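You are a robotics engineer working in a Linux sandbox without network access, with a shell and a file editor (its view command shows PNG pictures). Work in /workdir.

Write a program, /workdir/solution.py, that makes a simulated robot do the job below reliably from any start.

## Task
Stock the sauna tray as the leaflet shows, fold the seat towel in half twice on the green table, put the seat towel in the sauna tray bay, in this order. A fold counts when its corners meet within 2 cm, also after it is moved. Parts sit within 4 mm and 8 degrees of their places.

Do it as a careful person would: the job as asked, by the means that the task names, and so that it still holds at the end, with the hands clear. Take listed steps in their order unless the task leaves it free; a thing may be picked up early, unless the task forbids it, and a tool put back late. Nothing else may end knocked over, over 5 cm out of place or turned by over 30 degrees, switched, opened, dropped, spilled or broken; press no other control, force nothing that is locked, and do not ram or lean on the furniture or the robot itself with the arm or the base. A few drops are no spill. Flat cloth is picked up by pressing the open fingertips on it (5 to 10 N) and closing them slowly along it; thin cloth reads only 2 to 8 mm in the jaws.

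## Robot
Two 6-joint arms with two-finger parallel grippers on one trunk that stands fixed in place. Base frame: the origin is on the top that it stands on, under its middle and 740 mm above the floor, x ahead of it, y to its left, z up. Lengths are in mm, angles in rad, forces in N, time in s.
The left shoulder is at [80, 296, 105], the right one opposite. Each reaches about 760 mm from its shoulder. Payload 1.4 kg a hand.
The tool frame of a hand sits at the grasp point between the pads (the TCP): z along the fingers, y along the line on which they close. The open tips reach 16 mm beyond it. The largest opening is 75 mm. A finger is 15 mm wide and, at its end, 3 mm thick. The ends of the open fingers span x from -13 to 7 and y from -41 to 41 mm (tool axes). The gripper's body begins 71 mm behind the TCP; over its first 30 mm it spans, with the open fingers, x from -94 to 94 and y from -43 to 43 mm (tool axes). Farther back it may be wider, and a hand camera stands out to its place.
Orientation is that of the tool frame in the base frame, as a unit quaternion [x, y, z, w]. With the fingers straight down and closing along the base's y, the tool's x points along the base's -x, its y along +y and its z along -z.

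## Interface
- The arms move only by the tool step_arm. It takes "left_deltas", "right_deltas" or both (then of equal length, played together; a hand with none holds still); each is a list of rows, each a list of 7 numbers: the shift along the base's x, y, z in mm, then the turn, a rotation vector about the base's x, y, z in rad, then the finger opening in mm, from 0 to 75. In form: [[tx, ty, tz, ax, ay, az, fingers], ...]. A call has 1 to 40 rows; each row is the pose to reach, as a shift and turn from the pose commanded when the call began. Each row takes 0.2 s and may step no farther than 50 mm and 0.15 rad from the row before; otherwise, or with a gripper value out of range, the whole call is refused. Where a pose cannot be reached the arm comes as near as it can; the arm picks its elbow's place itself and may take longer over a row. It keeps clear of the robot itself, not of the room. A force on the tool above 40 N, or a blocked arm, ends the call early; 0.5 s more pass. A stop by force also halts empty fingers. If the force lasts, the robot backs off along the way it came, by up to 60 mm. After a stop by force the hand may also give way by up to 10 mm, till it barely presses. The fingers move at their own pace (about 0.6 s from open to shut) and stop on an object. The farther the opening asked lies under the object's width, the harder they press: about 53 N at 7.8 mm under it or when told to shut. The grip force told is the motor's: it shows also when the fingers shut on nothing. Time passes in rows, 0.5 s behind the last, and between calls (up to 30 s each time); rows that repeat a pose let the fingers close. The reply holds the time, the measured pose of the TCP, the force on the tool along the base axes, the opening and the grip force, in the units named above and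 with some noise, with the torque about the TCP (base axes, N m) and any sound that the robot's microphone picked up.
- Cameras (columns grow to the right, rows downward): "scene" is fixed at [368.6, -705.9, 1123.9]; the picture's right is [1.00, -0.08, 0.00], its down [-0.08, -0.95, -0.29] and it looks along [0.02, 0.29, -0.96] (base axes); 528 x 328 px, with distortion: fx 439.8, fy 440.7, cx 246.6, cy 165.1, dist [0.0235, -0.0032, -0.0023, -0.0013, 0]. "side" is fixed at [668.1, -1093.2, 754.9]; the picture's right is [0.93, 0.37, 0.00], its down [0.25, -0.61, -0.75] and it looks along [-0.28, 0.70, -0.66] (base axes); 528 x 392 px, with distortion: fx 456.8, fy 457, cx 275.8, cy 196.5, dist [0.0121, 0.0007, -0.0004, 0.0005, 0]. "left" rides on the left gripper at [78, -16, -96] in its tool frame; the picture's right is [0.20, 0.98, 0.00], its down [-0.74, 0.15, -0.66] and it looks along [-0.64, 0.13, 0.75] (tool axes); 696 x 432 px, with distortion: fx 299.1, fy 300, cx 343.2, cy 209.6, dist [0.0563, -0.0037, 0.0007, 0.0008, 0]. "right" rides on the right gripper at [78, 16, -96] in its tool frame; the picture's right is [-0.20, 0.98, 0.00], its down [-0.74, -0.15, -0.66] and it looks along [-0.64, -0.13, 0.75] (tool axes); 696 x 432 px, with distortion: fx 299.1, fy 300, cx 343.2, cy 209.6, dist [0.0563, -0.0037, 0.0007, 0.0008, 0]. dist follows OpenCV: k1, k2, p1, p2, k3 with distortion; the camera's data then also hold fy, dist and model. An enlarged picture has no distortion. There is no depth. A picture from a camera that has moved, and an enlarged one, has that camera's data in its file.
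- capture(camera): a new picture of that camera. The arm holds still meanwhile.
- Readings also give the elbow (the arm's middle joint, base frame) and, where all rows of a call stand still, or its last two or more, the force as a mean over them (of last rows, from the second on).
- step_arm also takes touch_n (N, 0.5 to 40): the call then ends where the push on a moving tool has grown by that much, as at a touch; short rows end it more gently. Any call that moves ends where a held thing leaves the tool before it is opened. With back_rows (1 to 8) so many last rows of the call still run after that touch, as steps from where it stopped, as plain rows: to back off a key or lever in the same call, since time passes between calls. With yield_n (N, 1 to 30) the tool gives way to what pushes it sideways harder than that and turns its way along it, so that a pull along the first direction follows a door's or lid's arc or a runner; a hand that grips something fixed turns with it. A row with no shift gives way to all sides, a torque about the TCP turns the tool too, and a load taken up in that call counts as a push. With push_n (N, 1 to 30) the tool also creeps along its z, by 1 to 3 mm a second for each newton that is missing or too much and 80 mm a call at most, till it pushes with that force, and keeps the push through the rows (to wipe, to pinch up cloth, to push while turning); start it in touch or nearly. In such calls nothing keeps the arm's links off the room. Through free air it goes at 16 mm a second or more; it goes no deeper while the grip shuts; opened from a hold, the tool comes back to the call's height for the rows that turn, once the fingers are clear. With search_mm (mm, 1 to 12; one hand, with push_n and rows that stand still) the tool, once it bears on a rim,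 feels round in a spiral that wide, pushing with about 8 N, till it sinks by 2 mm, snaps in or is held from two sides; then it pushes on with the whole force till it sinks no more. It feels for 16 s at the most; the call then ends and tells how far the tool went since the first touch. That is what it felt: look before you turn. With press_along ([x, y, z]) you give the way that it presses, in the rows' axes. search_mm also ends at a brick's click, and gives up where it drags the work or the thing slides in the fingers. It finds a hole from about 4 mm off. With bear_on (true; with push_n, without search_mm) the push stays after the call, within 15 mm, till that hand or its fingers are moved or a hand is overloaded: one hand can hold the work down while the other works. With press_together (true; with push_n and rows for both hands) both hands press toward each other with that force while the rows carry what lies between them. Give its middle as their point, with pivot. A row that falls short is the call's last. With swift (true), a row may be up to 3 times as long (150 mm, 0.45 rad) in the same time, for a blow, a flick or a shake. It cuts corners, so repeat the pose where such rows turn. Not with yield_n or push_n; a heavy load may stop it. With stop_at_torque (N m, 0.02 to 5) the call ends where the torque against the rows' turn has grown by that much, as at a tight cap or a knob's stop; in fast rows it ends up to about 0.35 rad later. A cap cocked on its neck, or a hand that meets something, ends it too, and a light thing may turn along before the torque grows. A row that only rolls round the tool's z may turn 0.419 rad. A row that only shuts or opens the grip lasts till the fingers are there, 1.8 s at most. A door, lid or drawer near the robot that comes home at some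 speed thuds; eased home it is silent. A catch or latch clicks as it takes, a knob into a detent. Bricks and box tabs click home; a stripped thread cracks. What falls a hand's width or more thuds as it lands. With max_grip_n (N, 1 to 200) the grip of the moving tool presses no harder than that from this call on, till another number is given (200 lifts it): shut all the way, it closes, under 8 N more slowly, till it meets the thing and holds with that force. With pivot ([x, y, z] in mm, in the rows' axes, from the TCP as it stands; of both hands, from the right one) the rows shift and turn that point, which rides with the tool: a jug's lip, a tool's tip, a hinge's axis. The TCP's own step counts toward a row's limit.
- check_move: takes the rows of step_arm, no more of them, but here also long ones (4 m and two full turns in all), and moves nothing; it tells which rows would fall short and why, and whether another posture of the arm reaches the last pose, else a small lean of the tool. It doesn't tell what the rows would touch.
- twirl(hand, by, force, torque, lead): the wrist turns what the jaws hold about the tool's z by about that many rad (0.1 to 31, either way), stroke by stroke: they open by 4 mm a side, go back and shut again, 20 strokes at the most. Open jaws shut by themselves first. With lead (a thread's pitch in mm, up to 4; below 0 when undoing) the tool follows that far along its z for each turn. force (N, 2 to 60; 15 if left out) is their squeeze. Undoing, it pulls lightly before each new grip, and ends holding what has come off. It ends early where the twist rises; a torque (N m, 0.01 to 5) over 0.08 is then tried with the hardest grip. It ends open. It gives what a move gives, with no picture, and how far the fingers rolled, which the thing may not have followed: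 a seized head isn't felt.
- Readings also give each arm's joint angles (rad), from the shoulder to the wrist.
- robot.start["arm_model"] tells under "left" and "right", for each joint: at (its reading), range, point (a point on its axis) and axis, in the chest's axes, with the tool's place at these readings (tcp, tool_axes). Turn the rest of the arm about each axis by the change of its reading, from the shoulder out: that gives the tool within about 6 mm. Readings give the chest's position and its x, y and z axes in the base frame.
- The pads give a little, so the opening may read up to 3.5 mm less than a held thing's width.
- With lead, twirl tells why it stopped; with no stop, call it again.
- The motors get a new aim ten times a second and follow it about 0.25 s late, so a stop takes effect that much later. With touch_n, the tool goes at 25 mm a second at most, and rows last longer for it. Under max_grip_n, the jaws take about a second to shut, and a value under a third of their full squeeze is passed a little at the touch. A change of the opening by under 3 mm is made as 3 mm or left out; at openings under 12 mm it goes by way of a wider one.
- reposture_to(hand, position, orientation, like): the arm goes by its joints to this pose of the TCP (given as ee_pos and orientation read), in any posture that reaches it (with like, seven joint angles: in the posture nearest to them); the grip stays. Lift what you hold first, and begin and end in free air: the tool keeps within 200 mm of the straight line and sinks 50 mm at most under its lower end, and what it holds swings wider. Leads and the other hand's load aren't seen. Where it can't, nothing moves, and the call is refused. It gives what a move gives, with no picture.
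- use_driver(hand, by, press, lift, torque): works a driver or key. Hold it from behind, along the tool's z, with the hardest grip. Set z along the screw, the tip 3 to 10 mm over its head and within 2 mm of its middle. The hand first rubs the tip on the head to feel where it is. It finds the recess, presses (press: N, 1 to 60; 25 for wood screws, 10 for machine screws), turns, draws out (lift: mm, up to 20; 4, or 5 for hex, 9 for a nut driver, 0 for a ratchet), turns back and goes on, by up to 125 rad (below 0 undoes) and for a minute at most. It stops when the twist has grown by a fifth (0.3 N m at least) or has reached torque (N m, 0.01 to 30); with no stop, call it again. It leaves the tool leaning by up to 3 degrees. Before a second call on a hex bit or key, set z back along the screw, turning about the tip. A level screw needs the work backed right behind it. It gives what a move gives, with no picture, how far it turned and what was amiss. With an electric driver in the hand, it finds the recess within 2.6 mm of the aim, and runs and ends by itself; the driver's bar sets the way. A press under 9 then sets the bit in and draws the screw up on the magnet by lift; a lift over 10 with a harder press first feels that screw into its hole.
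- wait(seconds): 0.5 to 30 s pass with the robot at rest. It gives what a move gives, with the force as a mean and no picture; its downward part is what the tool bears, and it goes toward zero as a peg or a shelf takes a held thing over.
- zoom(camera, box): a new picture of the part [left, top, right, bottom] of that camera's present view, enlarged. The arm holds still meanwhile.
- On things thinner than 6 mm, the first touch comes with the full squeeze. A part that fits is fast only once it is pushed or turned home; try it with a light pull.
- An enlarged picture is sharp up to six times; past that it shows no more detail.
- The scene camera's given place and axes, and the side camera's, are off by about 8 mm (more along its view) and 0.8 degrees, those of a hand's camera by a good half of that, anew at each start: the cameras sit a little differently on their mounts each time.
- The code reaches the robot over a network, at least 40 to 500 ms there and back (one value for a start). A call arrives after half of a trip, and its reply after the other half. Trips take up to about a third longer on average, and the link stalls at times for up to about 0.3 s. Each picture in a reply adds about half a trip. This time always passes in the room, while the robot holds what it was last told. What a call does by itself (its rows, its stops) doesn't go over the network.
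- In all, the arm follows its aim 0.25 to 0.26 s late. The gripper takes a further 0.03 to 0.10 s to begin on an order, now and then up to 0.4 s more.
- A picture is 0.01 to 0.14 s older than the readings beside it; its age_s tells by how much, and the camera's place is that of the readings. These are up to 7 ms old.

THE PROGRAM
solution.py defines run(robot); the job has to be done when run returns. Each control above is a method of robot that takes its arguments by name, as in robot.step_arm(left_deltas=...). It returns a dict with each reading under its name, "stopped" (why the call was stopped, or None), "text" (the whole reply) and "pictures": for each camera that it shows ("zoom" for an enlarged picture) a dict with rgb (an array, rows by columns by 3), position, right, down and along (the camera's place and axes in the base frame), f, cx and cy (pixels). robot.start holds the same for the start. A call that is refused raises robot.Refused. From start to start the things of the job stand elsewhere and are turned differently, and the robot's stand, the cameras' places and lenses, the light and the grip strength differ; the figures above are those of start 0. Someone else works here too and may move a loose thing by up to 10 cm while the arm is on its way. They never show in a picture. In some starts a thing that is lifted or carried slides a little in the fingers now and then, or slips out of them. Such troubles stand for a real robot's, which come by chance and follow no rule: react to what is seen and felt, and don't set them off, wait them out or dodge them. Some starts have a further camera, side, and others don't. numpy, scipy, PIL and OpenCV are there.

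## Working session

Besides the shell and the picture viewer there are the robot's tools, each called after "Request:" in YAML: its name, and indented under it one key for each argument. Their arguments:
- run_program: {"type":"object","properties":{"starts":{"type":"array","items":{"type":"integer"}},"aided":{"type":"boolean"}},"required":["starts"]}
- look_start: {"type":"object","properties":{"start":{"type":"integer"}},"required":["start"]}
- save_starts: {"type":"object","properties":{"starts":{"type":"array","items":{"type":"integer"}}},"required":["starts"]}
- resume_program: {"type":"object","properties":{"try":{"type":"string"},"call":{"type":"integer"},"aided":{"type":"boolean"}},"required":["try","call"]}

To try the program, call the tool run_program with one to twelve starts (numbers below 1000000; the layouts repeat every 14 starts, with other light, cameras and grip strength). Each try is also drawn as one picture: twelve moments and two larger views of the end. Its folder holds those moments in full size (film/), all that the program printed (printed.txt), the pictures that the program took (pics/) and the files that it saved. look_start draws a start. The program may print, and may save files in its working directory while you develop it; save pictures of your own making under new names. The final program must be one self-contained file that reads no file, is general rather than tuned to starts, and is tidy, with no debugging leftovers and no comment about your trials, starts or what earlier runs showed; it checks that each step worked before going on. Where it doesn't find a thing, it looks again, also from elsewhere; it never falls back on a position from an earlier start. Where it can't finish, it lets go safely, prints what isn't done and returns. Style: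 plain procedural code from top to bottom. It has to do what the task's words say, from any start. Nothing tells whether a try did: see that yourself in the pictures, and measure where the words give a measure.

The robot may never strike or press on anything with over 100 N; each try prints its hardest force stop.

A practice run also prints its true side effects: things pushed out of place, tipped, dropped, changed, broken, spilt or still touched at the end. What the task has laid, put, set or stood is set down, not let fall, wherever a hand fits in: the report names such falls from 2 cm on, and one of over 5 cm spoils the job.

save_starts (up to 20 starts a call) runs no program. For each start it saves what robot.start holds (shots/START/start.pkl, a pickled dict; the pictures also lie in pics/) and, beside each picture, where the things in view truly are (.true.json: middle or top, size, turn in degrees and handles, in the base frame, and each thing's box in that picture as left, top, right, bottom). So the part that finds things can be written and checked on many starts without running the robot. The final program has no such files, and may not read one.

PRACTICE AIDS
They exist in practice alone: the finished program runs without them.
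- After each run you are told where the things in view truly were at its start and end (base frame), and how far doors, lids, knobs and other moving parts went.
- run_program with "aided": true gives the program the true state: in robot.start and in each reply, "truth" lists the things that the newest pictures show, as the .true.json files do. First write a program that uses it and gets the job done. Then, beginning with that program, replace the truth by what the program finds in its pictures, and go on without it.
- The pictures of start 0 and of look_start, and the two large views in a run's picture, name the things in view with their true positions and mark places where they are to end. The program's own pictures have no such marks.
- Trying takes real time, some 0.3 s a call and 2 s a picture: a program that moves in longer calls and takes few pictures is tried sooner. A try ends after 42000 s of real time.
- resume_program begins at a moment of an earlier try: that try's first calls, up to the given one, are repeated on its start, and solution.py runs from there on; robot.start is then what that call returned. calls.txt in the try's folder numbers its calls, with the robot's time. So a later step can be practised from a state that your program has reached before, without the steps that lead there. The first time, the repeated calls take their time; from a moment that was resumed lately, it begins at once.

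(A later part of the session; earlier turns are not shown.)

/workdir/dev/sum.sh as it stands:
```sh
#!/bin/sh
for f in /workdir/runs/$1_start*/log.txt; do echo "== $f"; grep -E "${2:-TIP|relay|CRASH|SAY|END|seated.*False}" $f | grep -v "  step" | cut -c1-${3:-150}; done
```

```bash
cd /workdir; sh dev/sum.sh 070 "SAY|CRASH|END|STACK|SIDES|MOUNT" 130 | grep -v "MOUNT left"
```

```text
== /workdir/runs/070_start144/log.txt
7 t2 MOUNT right share 0.93 81.7 13.0 -99.9
114 t165 SAY Trying again: the nail brush does not go into its pocket.
238 t369 SAY Trying again: the tar bottle slipped in the fingers.
427 t477 SAY Trying again: the tar bottle is not to be seen.
587 t572 SAY Trying again: the tar bottle is not to be seen.
743 t662 SAY Trying again: the tar bottle is not to be seen.
903 t764 SAY Stopped because the tar bottle is not to be seen. Not done: the tar bottle is not stocked; the birch bottle is not st
903 t764 END cpu 216 rss 495 4
== /workdir/runs/070_start145/log.txt
7 t2 MOUNT right share 0.92 76.4 15.6 -93.7
152 t220 SAY Trying again: the sand timer is no longer where it was.
184 t250 SAY Trying again: the hand has no way to take the sand timer.
197 t272 SAY Trying again: the hand has no way to take the sand timer.
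210 t295 SAY Trying again: the hand has no way to take the sand timer.
226 t332 SAY Stopped because the hand has no way to take the sand timer. Not done: the sand timer is not stocked; the tar bottle i
226 t332 END cpu 59 rss 385 3
== /workdir/runs/070_start146/log.txt
7 t5 MOUNT right share 0.91 84.3 12.4 -101.4
435 t916 SIDES 340 331 201 196
435 t916 STACK fold1 top-bottom near 8 3 10 far 2 4 6
480 t1026 SIDES 158 155 204 206
480 t1026 STACK fold2 -8 -9 3 | -6 -3 8 | 10 11 11 | 4 1 24 max 27
504 t1082 STACK bay -4 -4 9 | -9 -1 15 | 12 5 18 | 1 0 29 max 21
505 t1082 SAY The tray is stocked, and the folded towel lies in its bay.
505 t1082 END cpu 112 rss 370 8
== /workdir/runs/070_start147/log.txt
7 t2 MOUNT right share 0.78 81.5 20.0 -97.9
210 t324 SAY Trying again: the honey bottle is no longer where it was.
390 t626 SIDES 341 339 199 198
390 t626 STACK fold1 top-bottom near 6 8 13 far 4 1 7
440 t724 SIDES 163 176 202 190
440 t724 STACK fold2 15 26 3 | -18 -15 3 | -12 -14 11 | 15 3 18 max 52
466 t770 STACK bay 23 11 9 | -27 4 23 | 17 -2 34 | -13 -13 37 max 51
467 t770 SAY The tray is stocked, and the folded towel lies in its bay.
467 t770 END cpu 67 rss 338 8
== /workdir/runs/070_start148/log.txt
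7 t3 MOUNT right share 0.89 82.0 17.2 -104.2
816 t910 CRASH SystemError: call cap < 2633, in _cap < 2241, in spread < 2374, in fold_towel < 2426, in finish_towel < 2433, in pe
816 t910 END cpu 188 rss 378 8
== /workdir/runs/070_start149/log.txt
7 t2 MOUNT right share 0.84 67.4 18.0 -86.7
337 t558 SAY Trying again: the towel is no longer where it was.
481 t825 SIDES 339 342 199 199
481 t825 STACK fold1 top-bottom near 12 1 16 far 5 3 6
526 t918 SIDES 159 157 200 202
526 t918 STACK fold2 -9 -7 3 | -4 -4 10 | 6 1 20 | 7 9 26 max 22
550 t962 STACK bay -9 -3 9 | -4 -2 16 | 4 -2 21 | 8 7 35 max 20
551 t962 SAY The tray is stocked, and the folded towel lies in its bay.
551 t962 END cpu 81 rss 362 8
== /workdir/runs/070_start150/log.txt
7 t3 MOUNT right share 0.93 75.0 12.1 -92.2
111 t180 SAY Trying again: the nail brush does not go into its pocket.
176 t296 SAY Trying again: the soap slipped in the fingers.
235 t399 SAY Trying again: the soap does not go into its pocket.
292 t510 SAY Trying again: the soap does not go into its pocket.
314 t547 SAY Trying again: the soap is no longer where it was.
724 t1277 SIDES 339 338 199 198
724 t1277 STACK fold1 top-bottom near 5 3 5 far 5 4 5
764 t1363 CRASH SystemError: call cap < 2633, in _cap < 2362, in inspect_fold < 2379, in fold_towel < 2426, in finish_towel < 2433
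764 t1363 END cpu 116 rss 351 8
== /workdir/runs/070_start151/log.txt
7 t4 MOUNT right share 0.89 79.7 14.7 -97.0
378 t720 SIDES 344 339 201 197
378 t720 STACK fold1 top-bottom near 6 9 13 far 3 3 5
427 t827 SIDES 167 169 202 189
427 t827 STACK fold2 -8 -8 3 | 11 14 7 | -6 -5 8 | 3 -2 29 max 30
452 t879 STACK bay -6 -0 9 | 15 6 12 | -7 -0 15 | -2 -6 34 max 23
453 t879 SAY Trying again: the towel does not lie squarely in the bay.
454 t879 SAY Trying again: the towel is not to be seen.
455 t879 SAY Trying again: the towel is not to be seen.
456 t879 SAY Stopped because the towel is not to be seen. Not done: the towel is not laid in the bay.
456 t879 END cpu 73 rss 349 8
== /workdir/runs/070_start152/log.txt
7 t3 MOUNT right share 0.90 78.1 15.7 -99.6
75 t94 SAY Trying again: the pumice stone is no longer where it was.
683 t1330 SAY Trying again: no room for the right arm to move the towel.
744 t1472 SAY Trying again: the towel would not lie flat.
787 t1568 CRASH SystemError: call cap < 2633, in _cap < 2241, in spread < 2374, in fold_towel < 2426, in finish_towel < 2433, in p
787 t1568 END cpu 151 rss 438 8
== /workdir/runs/070_start153/log.txt
7 t3 MOUNT right share 0.83 78.2 16.1 -96.8
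409 t736 SIDES 338 334 199 198
409 t736 STACK fold1 top-bottom near 6 7 9 far 4 5 4
455 t838 SIDES 169 172 203 191
455 t838 STACK fold2 -4 -2 3 | 0 4 6 | 5 6 16 | -2 -8 24 max 15
481 t887 STACK bay -4 -1 9 | 4 0 15 | 8 5 23 | -8 -5 26 max 18
482 t887 SAY The tray is stocked, and the folded towel lies in its bay.
482 t887 END cpu 78 rss 399 8
== /workdir/runs/070_start154/log.txt
7 t3 MOUNT right share 0.89 76.5 17.9 -97.8
111 t152 SAY Trying again: the soap slipped in the fingers.
150 t188 SAY Trying again: the fingers missed the soap.
175 t220 SAY Trying again: the fingers missed the soap.
193 t242 SAY Trying again: the soap is no longer where it was.
241 t326 SAY Trying again: the soap slipped in the fingers.
291 t390 SAY Trying again: the soap slipped in the fingers.
358 t489 SAY Stopped because the soap slipped in the fingers. Not done: the soap is not stocked; the sand timer is not stocked; th
358 t489 END cpu 99 rss 360 2
== /workdir/runs/070_start155/log.txt
7 t2 MOUNT right share 0.91 74.8 16.8 -95.3
107 t141 SAY Trying again: the nail brush slipped in the fingers.
303 t260 SAY Trying again: the nail brush is not to be seen.
473 t362 SAY Trying again: the nail brush is not to be seen.
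635 t463 SAY Trying again: the nail brush is not to be seen.
809 t575 SAY Stopped because the nail brush is not to be seen. Not done: the nail brush is not stocked; the soap is not stocked; t
809 t575 END cpu 256 rss 505 1
```

```bash
cd /workdir && for s in 144 150 154 155; do echo == $s; grep -E "PLAN|TIP|held|SAY|seated| tray " runs/070_start$s/log.txt | grep -v -E "  step|locate| fit" | cut -c1-170 | head -48; done
```

```text
== 144
59 t70 PLAN pumice stone pocket 15 t0 h59 w20
67 t81   held 67 pumice stone moved 0.0 0.0 0.0 | -0.0 -0.0 0.0 err -1.6 -1.9 -1.9
69 t84   held 69 pumice stone moved 0.0 0.0 0.0 | -0.0 -0.0 0.0 err -0.5 -2.8 -2.6
71 t89  tray -1.8 -0.4 0.1 foot 3.4 4.7 13.5 tilt 9.8 -5.4 0.3
75 t98 TIP pumice stone -1.0 -1.0 depth 24.9 dz 1.5 3 4 1 F-0*|-2 -1 7 F-2|-2 -1 13 F-1|-2 -1 25 F-2*
79 t102 seated pumice stone 1.86 1.12
81 t105 PLAN nail brush pocket 15 t6 h61 w24
88 t114   held 88 nail brush moved 0.4 -0.0 4.0 | 0.0 0.0 0.0 err -2.2 -2.8 12.7
90 t118   held 90 nail brush moved 1.0 -0.0 3.9 | 0.0 0.0 0.0 err -2.1 -2.0 7.3
92 t122  tray -1.0 -0.7 -0.5 foot 3.4 6.3 14.6 tilt 9.7 -7.0 0.6
95 t128 TIP nail brush -1.0 -1.0 depth 2.2 dz -9.1 3 5 -14 F0|3 4 -10 F-0*|-3 -3 3 F4|-4 -3 3 F-1*
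98 t133  tray -0.6 0.1 -0.2 foot 2.8 -2.8 13.2 tilt -9.5 -6.9 0.2
101 t140 TIP nail brush -1.0 1.0 depth 2.2 dz 0.5 2 -3 -13 F-0|5 -5 -1 F-1*|-6 -2 4 F7|-7 -2 2 F0*
104 t145  tray -1.2 -0.9 -0.4 foot 2.1 4.6 13.1 tilt 9.5 -6.7 0.2
107 t152 TIP nail brush -1.0 -1.0 depth 2.0 dz 0.0 2 3 -13 F0|4 4 -1 F-1*|-5 -4 3 F3|-5 -3 2 F1*
110 t156  tray -0.2 0.8 -0.2 foot 2.5 -4.1 14.3 tilt -9.4 -6.4 0.2
113 t164 TIP nail brush -1.0 1.0 depth 1.7 dz 0.7 2 -4 -14 F0|4 -5 -0 F-1*|-5 -2 2 F7|-6 -2 2 F0*
114 t165 SAY Trying again: the nail brush does not go into its pocket.
117 t171   held 117 nail brush moved 0.0 -0.0 0.0 | -0.0 0.0 -0.0 err -3.8 -5.1 0.6
135 t196 PLAN nail brush pocket 15 t6 h61 w24
143 t204   held 143 nail brush moved 0.0 0.0 0.0 | 0.0 -0.0 -0.0 err -1.1 -1.7 1.5
145 t209   held 145 nail brush moved 1.0 0.0 3.9 | 0.0 -0.0 -0.0 err -0.0 -4.5 -1.2
147 t213  tray -1.4 -0.1 -0.6 foot 4.0 3.0 15.6 tilt 9.4 -7.2 0.2
151 t222 TIP nail brush -1.0 -1.0 depth 22.3 dz 0.1 4 4 -0 F-1*|-1 -2 8 F-1|-3 -1 15 F0|-3 -2 23 F-1*
155 t226 seated nail brush 1.94 1.28
157 t228 PLAN soap pocket 7 t30 h62 w24
164 t238   held 164 soap moved 0.0 0.0 -0.0 | 0.0 0.0 -0.0 err -2.1 -2.8 -2.3
166 t243   held 166 soap moved 0.0 0.0 -0.0 | 0.0 0.0 -0.0 err 0.5 -3.3 -1.3
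169 t249  tray 0.4 -1.0 0.3 foot -6.1 5.0 14.3 tilt 9.7 5.5 0.4
173 t260 TIP soap 1.0 -1.0 depth 22.5 dz 3.4 -2 3 2 F0*|-3 -0 10 F0|-3 -1 16 F0|-3 -1 22 F-2*
177 t264 seated soap 2.11 0.91
179 t266 PLAN sand timer relay 5 t90 h66 w30
186 t277   held 186 sand timer moved 0.0 0.0 0.0 | 0.0 0.0 0.0 err 0.2 -2.7 -1.3
188 t280   held 188 sand timer moved 0.0 0.0 0.0 | 0.0 0.0 0.0 err 0.7 -3.4 -0.8
193 t290 PLAN sand timer relay 8 t54 h66 w30
200 t300   held 200 sand timer moved 0.0 0.0 0.0 | -0.0 0.0 0.0 err -2.8 -3.6 -1.3
202 t306   held 202 sand timer moved 41.7 0.0 31.1 | -0.0 0.0 0.0 err 11.3 -2.8 8.3
207 t314 PLAN sand timer pocket 14 t24 h74 w18
214 t325   held 214 sand timer moved 0.0 0.0 0.0 | 0.0 -0.0 -0.0 err -0.0 -4.8 -1.9
216 t330   held 216 sand timer moved 0.0 0.0 0.0 | 0.0 -0.0 -0.0 err 0.8 -6.9 -1.8
219 t338  tray -0.1 -1.4 0.9 foot 5.2 4.9 13.7 tilt 9.5 -8.4 0.1
223 t347 TIP sand timer -1.0 -1.0 depth 24.7 dz 1.5 4 2 0 F4*|1 1 6 F-2|-1 0 13 F-0|-2 1 24 F0*
227 t352 seated sand timer 1.63 1.16
229 t354 PLAN tar bottle pocket 14 t36 h73 w38
237 t365   held 237 tar bottle moved 16.2 0.0 22.8 | -0.0 -0.0 0.0 err 1.3 -5.4 -0.7
238 t369 SAY Trying again: the tar bottle slipped in the fingers.
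425 t477 seated tar bottle 0.19 0.01
427 t477 seated tar bottle 0.19 0.13
== 150
54 t69 PLAN pumice stone pocket 12 t6 h67 w20
62 t81   held 62 pumice stone moved 0.0 0.0 0.0 | -0.0 -0.0 -0.0 err 2.4 2.9 -1.1
64 t86   held 64 pumice stone moved 0.0 0.0 0.0 | -0.0 -0.0 -0.0 err 3.1 4.6 -2.7
66 t90  tray -2.5 -1.6 -0.7 foot 2.5 5.7 14.2 tilt 9.7 -5.4 0.4
70 t99 TIP pumice stone -1.0 -1.0 depth 23.9 dz 1.0 3 2 1 F-1*|-2 -2 8 F-0|-2 -2 14 F0|-1 -2 25 F-1*
74 t103 seated pumice stone 1.53 0.77
76 t106 PLAN nail brush pocket 12 t12 h69 w24
85 t120   held 85 nail brush moved 0.8 -0.0 3.9 | -0.0 -0.0 -0.0 err 1.0 2.9 23.4
88 t128   held 88 nail brush moved 0.0 0.0 0.0 | -0.0 -0.0 -0.0 err -1.0 4.2 23.7
91 t137 TIP nail brush -1.0 -1.0 depth 2.2 dz -25.3 5 3 -26 F-1*|-0 -2 3 F5|3 -2 2 F2*
95 t144  tray -0.4 -1.9 1.2 foot 4.2 5.6 15.1 tilt 9.9 -7.5 0.4
98 t152 TIP nail brush -1.0 -1.0 depth 0.0 dz 3.6 5 4 -16 F0|5 3 2 F-1*|2 -4 1 F5|13 -5 4 F-1*
101 t157  tray -0.7 -0.2 0.5 foot 2.1 -3.4 12.5 tilt -9.2 -6.5 0.2
104 t164 TIP nail brush -1.0 1.0 depth 3.3 dz -0.2 1 -4 -13 F-1|4 -4 -2 F-1*|-3 -3 4 F3|-2 -3 3 F-1*
107 t171  tray -0.6 -1.1 0.4 foot 2.2 4.7 12.1 tilt 9.6 -6.5 0.1
110 t178 TIP nail brush -1.0 -1.0 depth 3.4 dz 1.3 2 4 -12 F0|3 4 0 F3*|-2 -4 3 F4|1 -4 3 F-0*
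111 t180 SAY Trying again: the nail brush does not go into its pocket.
114 t187   held 114 nail brush moved 0.9 0.0 3.9 | -0.0 -0.0 -0.0 err 7.0 16.8 -3.8
132 t217 PLAN nail brush pocket 15 t12 h61 w24
139 t226   held 139 nail brush moved 0.0 0.0 0.0 | -0.0 0.0 -0.0 err 3.8 8.6 -1.4
142 t233   held 142 nail brush moved 0.0 0.0 0.0 | -0.0 0.0 -0.0 err 7.5 -0.6 -3.6
144 t237  tray -1.1 -2.3 0.2 foot -0.0 5.0 13.5 tilt 9.6 -6.4 0.2
149 t248 TIP nail brush -1.0 -1.0 depth 5.3 dz -0.0 1 -3 6 F7|1 -2 5 F1*|2 -2 5 F-0*|1 -3 5 F-1*
152 t252  tray -0.6 -0.4 0.5 foot 1.9 -2.9 13.2 tilt -9.4 -6.7 0.3
155 t260 TIP nail brush -1.0 1.0 depth 4.3 dz 2.2 1 -3 -14 F-0|5 -5 1 F-0*|-6 5 4 F4|-6 5 4 F1*
158 t265  tray -1.9 -1.7 -0.3 foot -2.7 4.9 15.4 tilt 9.3 7.6 0.1
162 t276 TIP nail brush 1.0 -1.0 depth 22.9 dz 3.4 -6 2 3 F-1*|3 -2 9 F-1|3 -2 15 F0|4 -2 23 F-1*
166 t280 seated nail brush 1.48 1.27
168 t283 PLAN soap pocket 2 t30 h62 w24
175 t294   held 175 soap moved 18.2 0.0 31.0 | -0.0 0.0 0.0 err 11.9 14.5 -4.0
176 t296 SAY Trying again: the soap slipped in the fingers.
201 t318 PLAN soap pocket 4 t30 h62 w24
208 t329   held 208 soap moved 14.2 0.0 24.1 | -0.0 -0.0 0.0 err 7.1 7.3 -4.0
210 t335   held 210 soap moved 0.0 0.0 0.0 | -0.0 -0.0 0.0 err 7.8 -5.0 -3.6
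212 t339  tray -0.2 0.0 -0.5 foot 6.9 -5.8 14.3 tilt -8.9 -5.0 -0.5
215 t349 TIP soap -1.0 1.0 depth 0.0 dz 3.8 7 -6 -15 F-1|20 -5 1 F-0*|2 -0 4 F1|12 1 6 F6
218 t355  tray -0.3 -1.7 1.5 foot 0.0 5.1 9.4 tilt 9.5 -3.7 0.2
221 t364 TIP soap -1.0 -1.0 depth 0.0 dz -1.5 0 3 -12 F-0|12 4 -6 F-0*|-1 -1 2 F-1|10 -2 6 F1*
224 t370  tray -0.0 0.0 -0.0 foot 1.6 -3.7 13.1 tilt -9.4 -4.0 -0.3
228 t382 TIP soap -1.0 1.0 depth 0.0 dz -1.1 9 -5 -3 F3*|-1 0 5 F-1|8 -0 6 F2*|33 -0 16 F0*
231 t389  tray -0.3 -1.7 1.6 foot 1.0 5.7 8.0 tilt 9.2 -4.0 0.3
234 t397 TIP soap -1.0 -1.0 depth 1.3 dz 2.5 1 4 -10 F-0|11 4 -1 F1*|-3 -6 0 F4|-0 -5 -1 F-1*
235 t399 SAY Trying again: the soap does not go into its pocket.
238 t406   held 238 soap moved 0.0 0.0 0.0 | 0.0 0.0 0.0 err 17.1 32.9 -6.1
255 t436 PLAN soap pocket 4 t30 h62 w24
264 t446   held 264 soap moved 15.9 0.0 27.8 | 0.0 -0.0 -0.0 err 9.2 24.9 -20.8
267 t454   held 267 soap moved 2.5 0.0 3.1 | 0.0 -0.0 -0.0 err 19.4 -11.2 -21.9
269 t459  tray -0.2 -1.2 0.6 foot 2.8 5.3 11.7 tilt 9.5 -4.4 0.3
== 154
59 t68 PLAN pumice stone pocket 15 t0 h59 w20
67 t79   held 67 pumice stone moved -0.0 -0.0 0.0 | -0.0 0.0 0.0 err -0.1 1.9 -1.2
70 t86   held 70 pumice stone moved -0.0 -0.0 0.0 | -0.0 0.0 0.0 err 2.7 -0.9 0.6
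72 t89  tray -1.5 -0.7 0.1 foot 2.6 4.3 13.9 tilt 9.4 -5.6 -0.6
76 t98 TIP pumice stone -1.0 -1.0 depth 24.9 dz -0.3 3 4 -1 F-1*|-0 -1 7 F-1|-1 -1 13 F1|-1 -1 25 F-1*
80 t102 seated pumice stone 2.10 1.32
82 t104 PLAN nail brush pocket 15 t18 h61 w24
89 t114   held 89 nail brush moved 0.0 -0.0 -0.0 | -0.0 0.0 0.0 err 1.5 0.2 0.2
91 t119   held 91 nail brush moved 0.0 -0.0 -0.0 | -0.0 0.0 0.0 err 2.6 -0.3 0.7
93 t123  tray -1.0 0.4 -0.2 foot -2.8 -3.0 14.9 tilt -8.8 7.9 -0.1
97 t132 TIP nail brush 1.0 1.0 depth 23.8 dz -0.2 -6 -6 -1 F-2*|-0 -1 9 F0|-0 -1 15 F-0|0 -0 23 F-1*
101 t136 seated nail brush 1.51 1.22
103 t139 PLAN soap relay 10 t-5 h62 w24
110 t148   held 110 soap moved -1.7 0.0 15.9 | -0.0 0.0 -0.0 err -3.2 0.0 -0.2
111 t152 SAY Trying again: the soap slipped in the fingers.
142 t176 PLAN soap relay 5 t126 h14 w24
150 t188 SAY Trying again: the fingers missed the soap.
166 t206 PLAN soap relay 9 t120 h14 w24
175 t220 SAY Trying again: the fingers missed the soap.
191 t237 PLAN soap relay 7 t120 h14 w24
193 t242 SAY Trying again: the soap is no longer where it was.
219 t263 PLAN lotion bottle relay 15 t12 h63 w34
228 t298   held 228 lotion bottle moved 0.0 -0.0 0.0 | 0.0 0.0 -0.0 err 0.1 -0.2 -0.2
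230 t303   held 230 lotion bottle moved 0.0 -0.0 0.0 | 0.0 0.0 -0.0 err -1.2 1.1 4.4
235 t315 PLAN soap relay 5 t90 h30 w50
241 t326 SAY Trying again: the soap slipped in the fingers.
268 t349 PLAN soap relay 5 t90 h30 w50
275 t359   held 275 soap moved 0.0 0.0 -0.0 | -0.0 -0.0 -0.0 err 0.2 1.0 -1.4
277 t364   held 277 soap moved 0.0 0.0 -0.0 | -0.0 -0.0 -0.0 err -0.3 -0.1 -0.9
282 t374 PLAN soap relay 7 t54 h38 w50
289 t383   held 289 soap moved -0.0 0.0 0.0 | -0.0 0.0 -0.0 err -2.9 -0.9 -0.9
291 t390 SAY Trying again: the soap slipped in the fingers.
316 t415 PLAN soap relay 3 t102 h46 w50
325 t428   held 325 soap moved 0.0 0.0 0.0 | 0.0 -0.0 0.0 err -1.0 2.6 -1.2
327 t432   held 327 soap moved 0.0 0.0 0.0 | 0.0 -0.0 0.0 err 0.6 -0.1 -0.3
332 t442 PLAN soap relay 6 t54 h38 w50
339 t452   held 339 soap moved -2.3 0.0 3.2 | 0.0 0.0 0.0 err -0.5 1.1 -4.2
342 t459   held 342 soap moved 3.2 0.0 2.4 | 0.0 0.0 0.0 err 5.2 -4.4 -1.7
347 t470 PLAN soap pocket 7 t30 h62 w24
356 t481   held 356 soap moved 0.0 -0.0 -0.0 | -0.0 -0.0 -0.0 err 3.2 3.3 -1.6
358 t489 SAY Stopped because the soap slipped in the fingers. Not done: the soap is not stocked; the sand timer is not stocked; the tar bottle is not stocked; the birch b
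== 155
59 t64 PLAN pumice stone pocket 14 t24 h67 w20
67 t75   held 67 pumice stone moved 0.0 0.0 -0.0 | 0.0 0.0 0.0 err 1.8 1.3 -1.5
69 t79   held 69 pumice stone moved 1.6 0.0 3.7 | 0.0 0.0 0.0 err 2.8 2.0 4.3
71 t83  tray -0.8 0.5 -0.8 foot -2.4 -2.7 16.9 tilt -8.8 6.0 0.7
76 t92 TIP pumice stone 1.0 1.0 depth 21.0 dz -2.8 -3 -0 9 F0|-3 -1 14 F0|-3 -1 21 F-0*|-4 -1 21 F-1*
80 t96 seated pumice stone 1.91 1.29
82 t98 PLAN nail brush relay 14 t0 h53 w24
89 t106   held 89 nail brush moved 0.0 -0.0 0.0 | 0.0 0.0 -0.0 err -0.1 2.7 -0.0
92 t113   held 92 nail brush moved -0.0 -0.0 4.0 | 0.0 0.0 -0.0 err 0.4 0.9 -0.1
97 t122 PLAN nail brush pocket 15 t12 h61 w24
106 t137   held 106 nail brush moved 0.0 -0.0 -0.0 | -0.0 0.0 0.0 err 1.1 0.7 -0.2
107 t141 SAY Trying again: the nail brush slipped in the fingers.
110 t143 seated nail brush 0.75 0.52
112 t143 seated nail brush 0.83 0.54
114 t145 seated nail brush 0.57 0.48
116 t145 seated nail brush 0.58 0.46
118 t147 seated nail brush 0.12 0.20
120 t147 seated nail brush 0.50 0.31
301 t260 seated nail brush 0.13 0.28
303 t260 seated nail brush 0.10 0.20
303 t260 SAY Trying again: the nail brush is not to be seen.
463 t358 seated nail brush 0.51 0.21
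465 t358 seated nail brush 0.41 0.20
467 t360 seated nail brush 0.32 0.24
469 t360 seated nail brush 0.31 0.23
471 t362 seated nail brush 0.66 0.65
473 t362 seated nail brush 0.64 0.65
473 t362 SAY Trying again: the nail brush is not to be seen.
633 t463 seated nail brush 0.09 0.33
635 t463 seated nail brush 0.22 0.30
635 t463 SAY Trying again: the nail brush is not to be seen.
796 t562 seated nail brush 0.54 0.27
798 t562 seated nail brush 0.53 0.25
800 t564 seated nail brush 0.61 0.23
802 t564 seated nail brush 0.62 0.26
804 t566 seated nail brush 0.55 0.56
806 t566 seated nail brush 0.60 0.56
809 t575 SAY Stopped because the nail brush is not to be seen. Not done: the nail brush is not stocked; the soap is not stocked; the sand timer is not stocked; the tar bo
```

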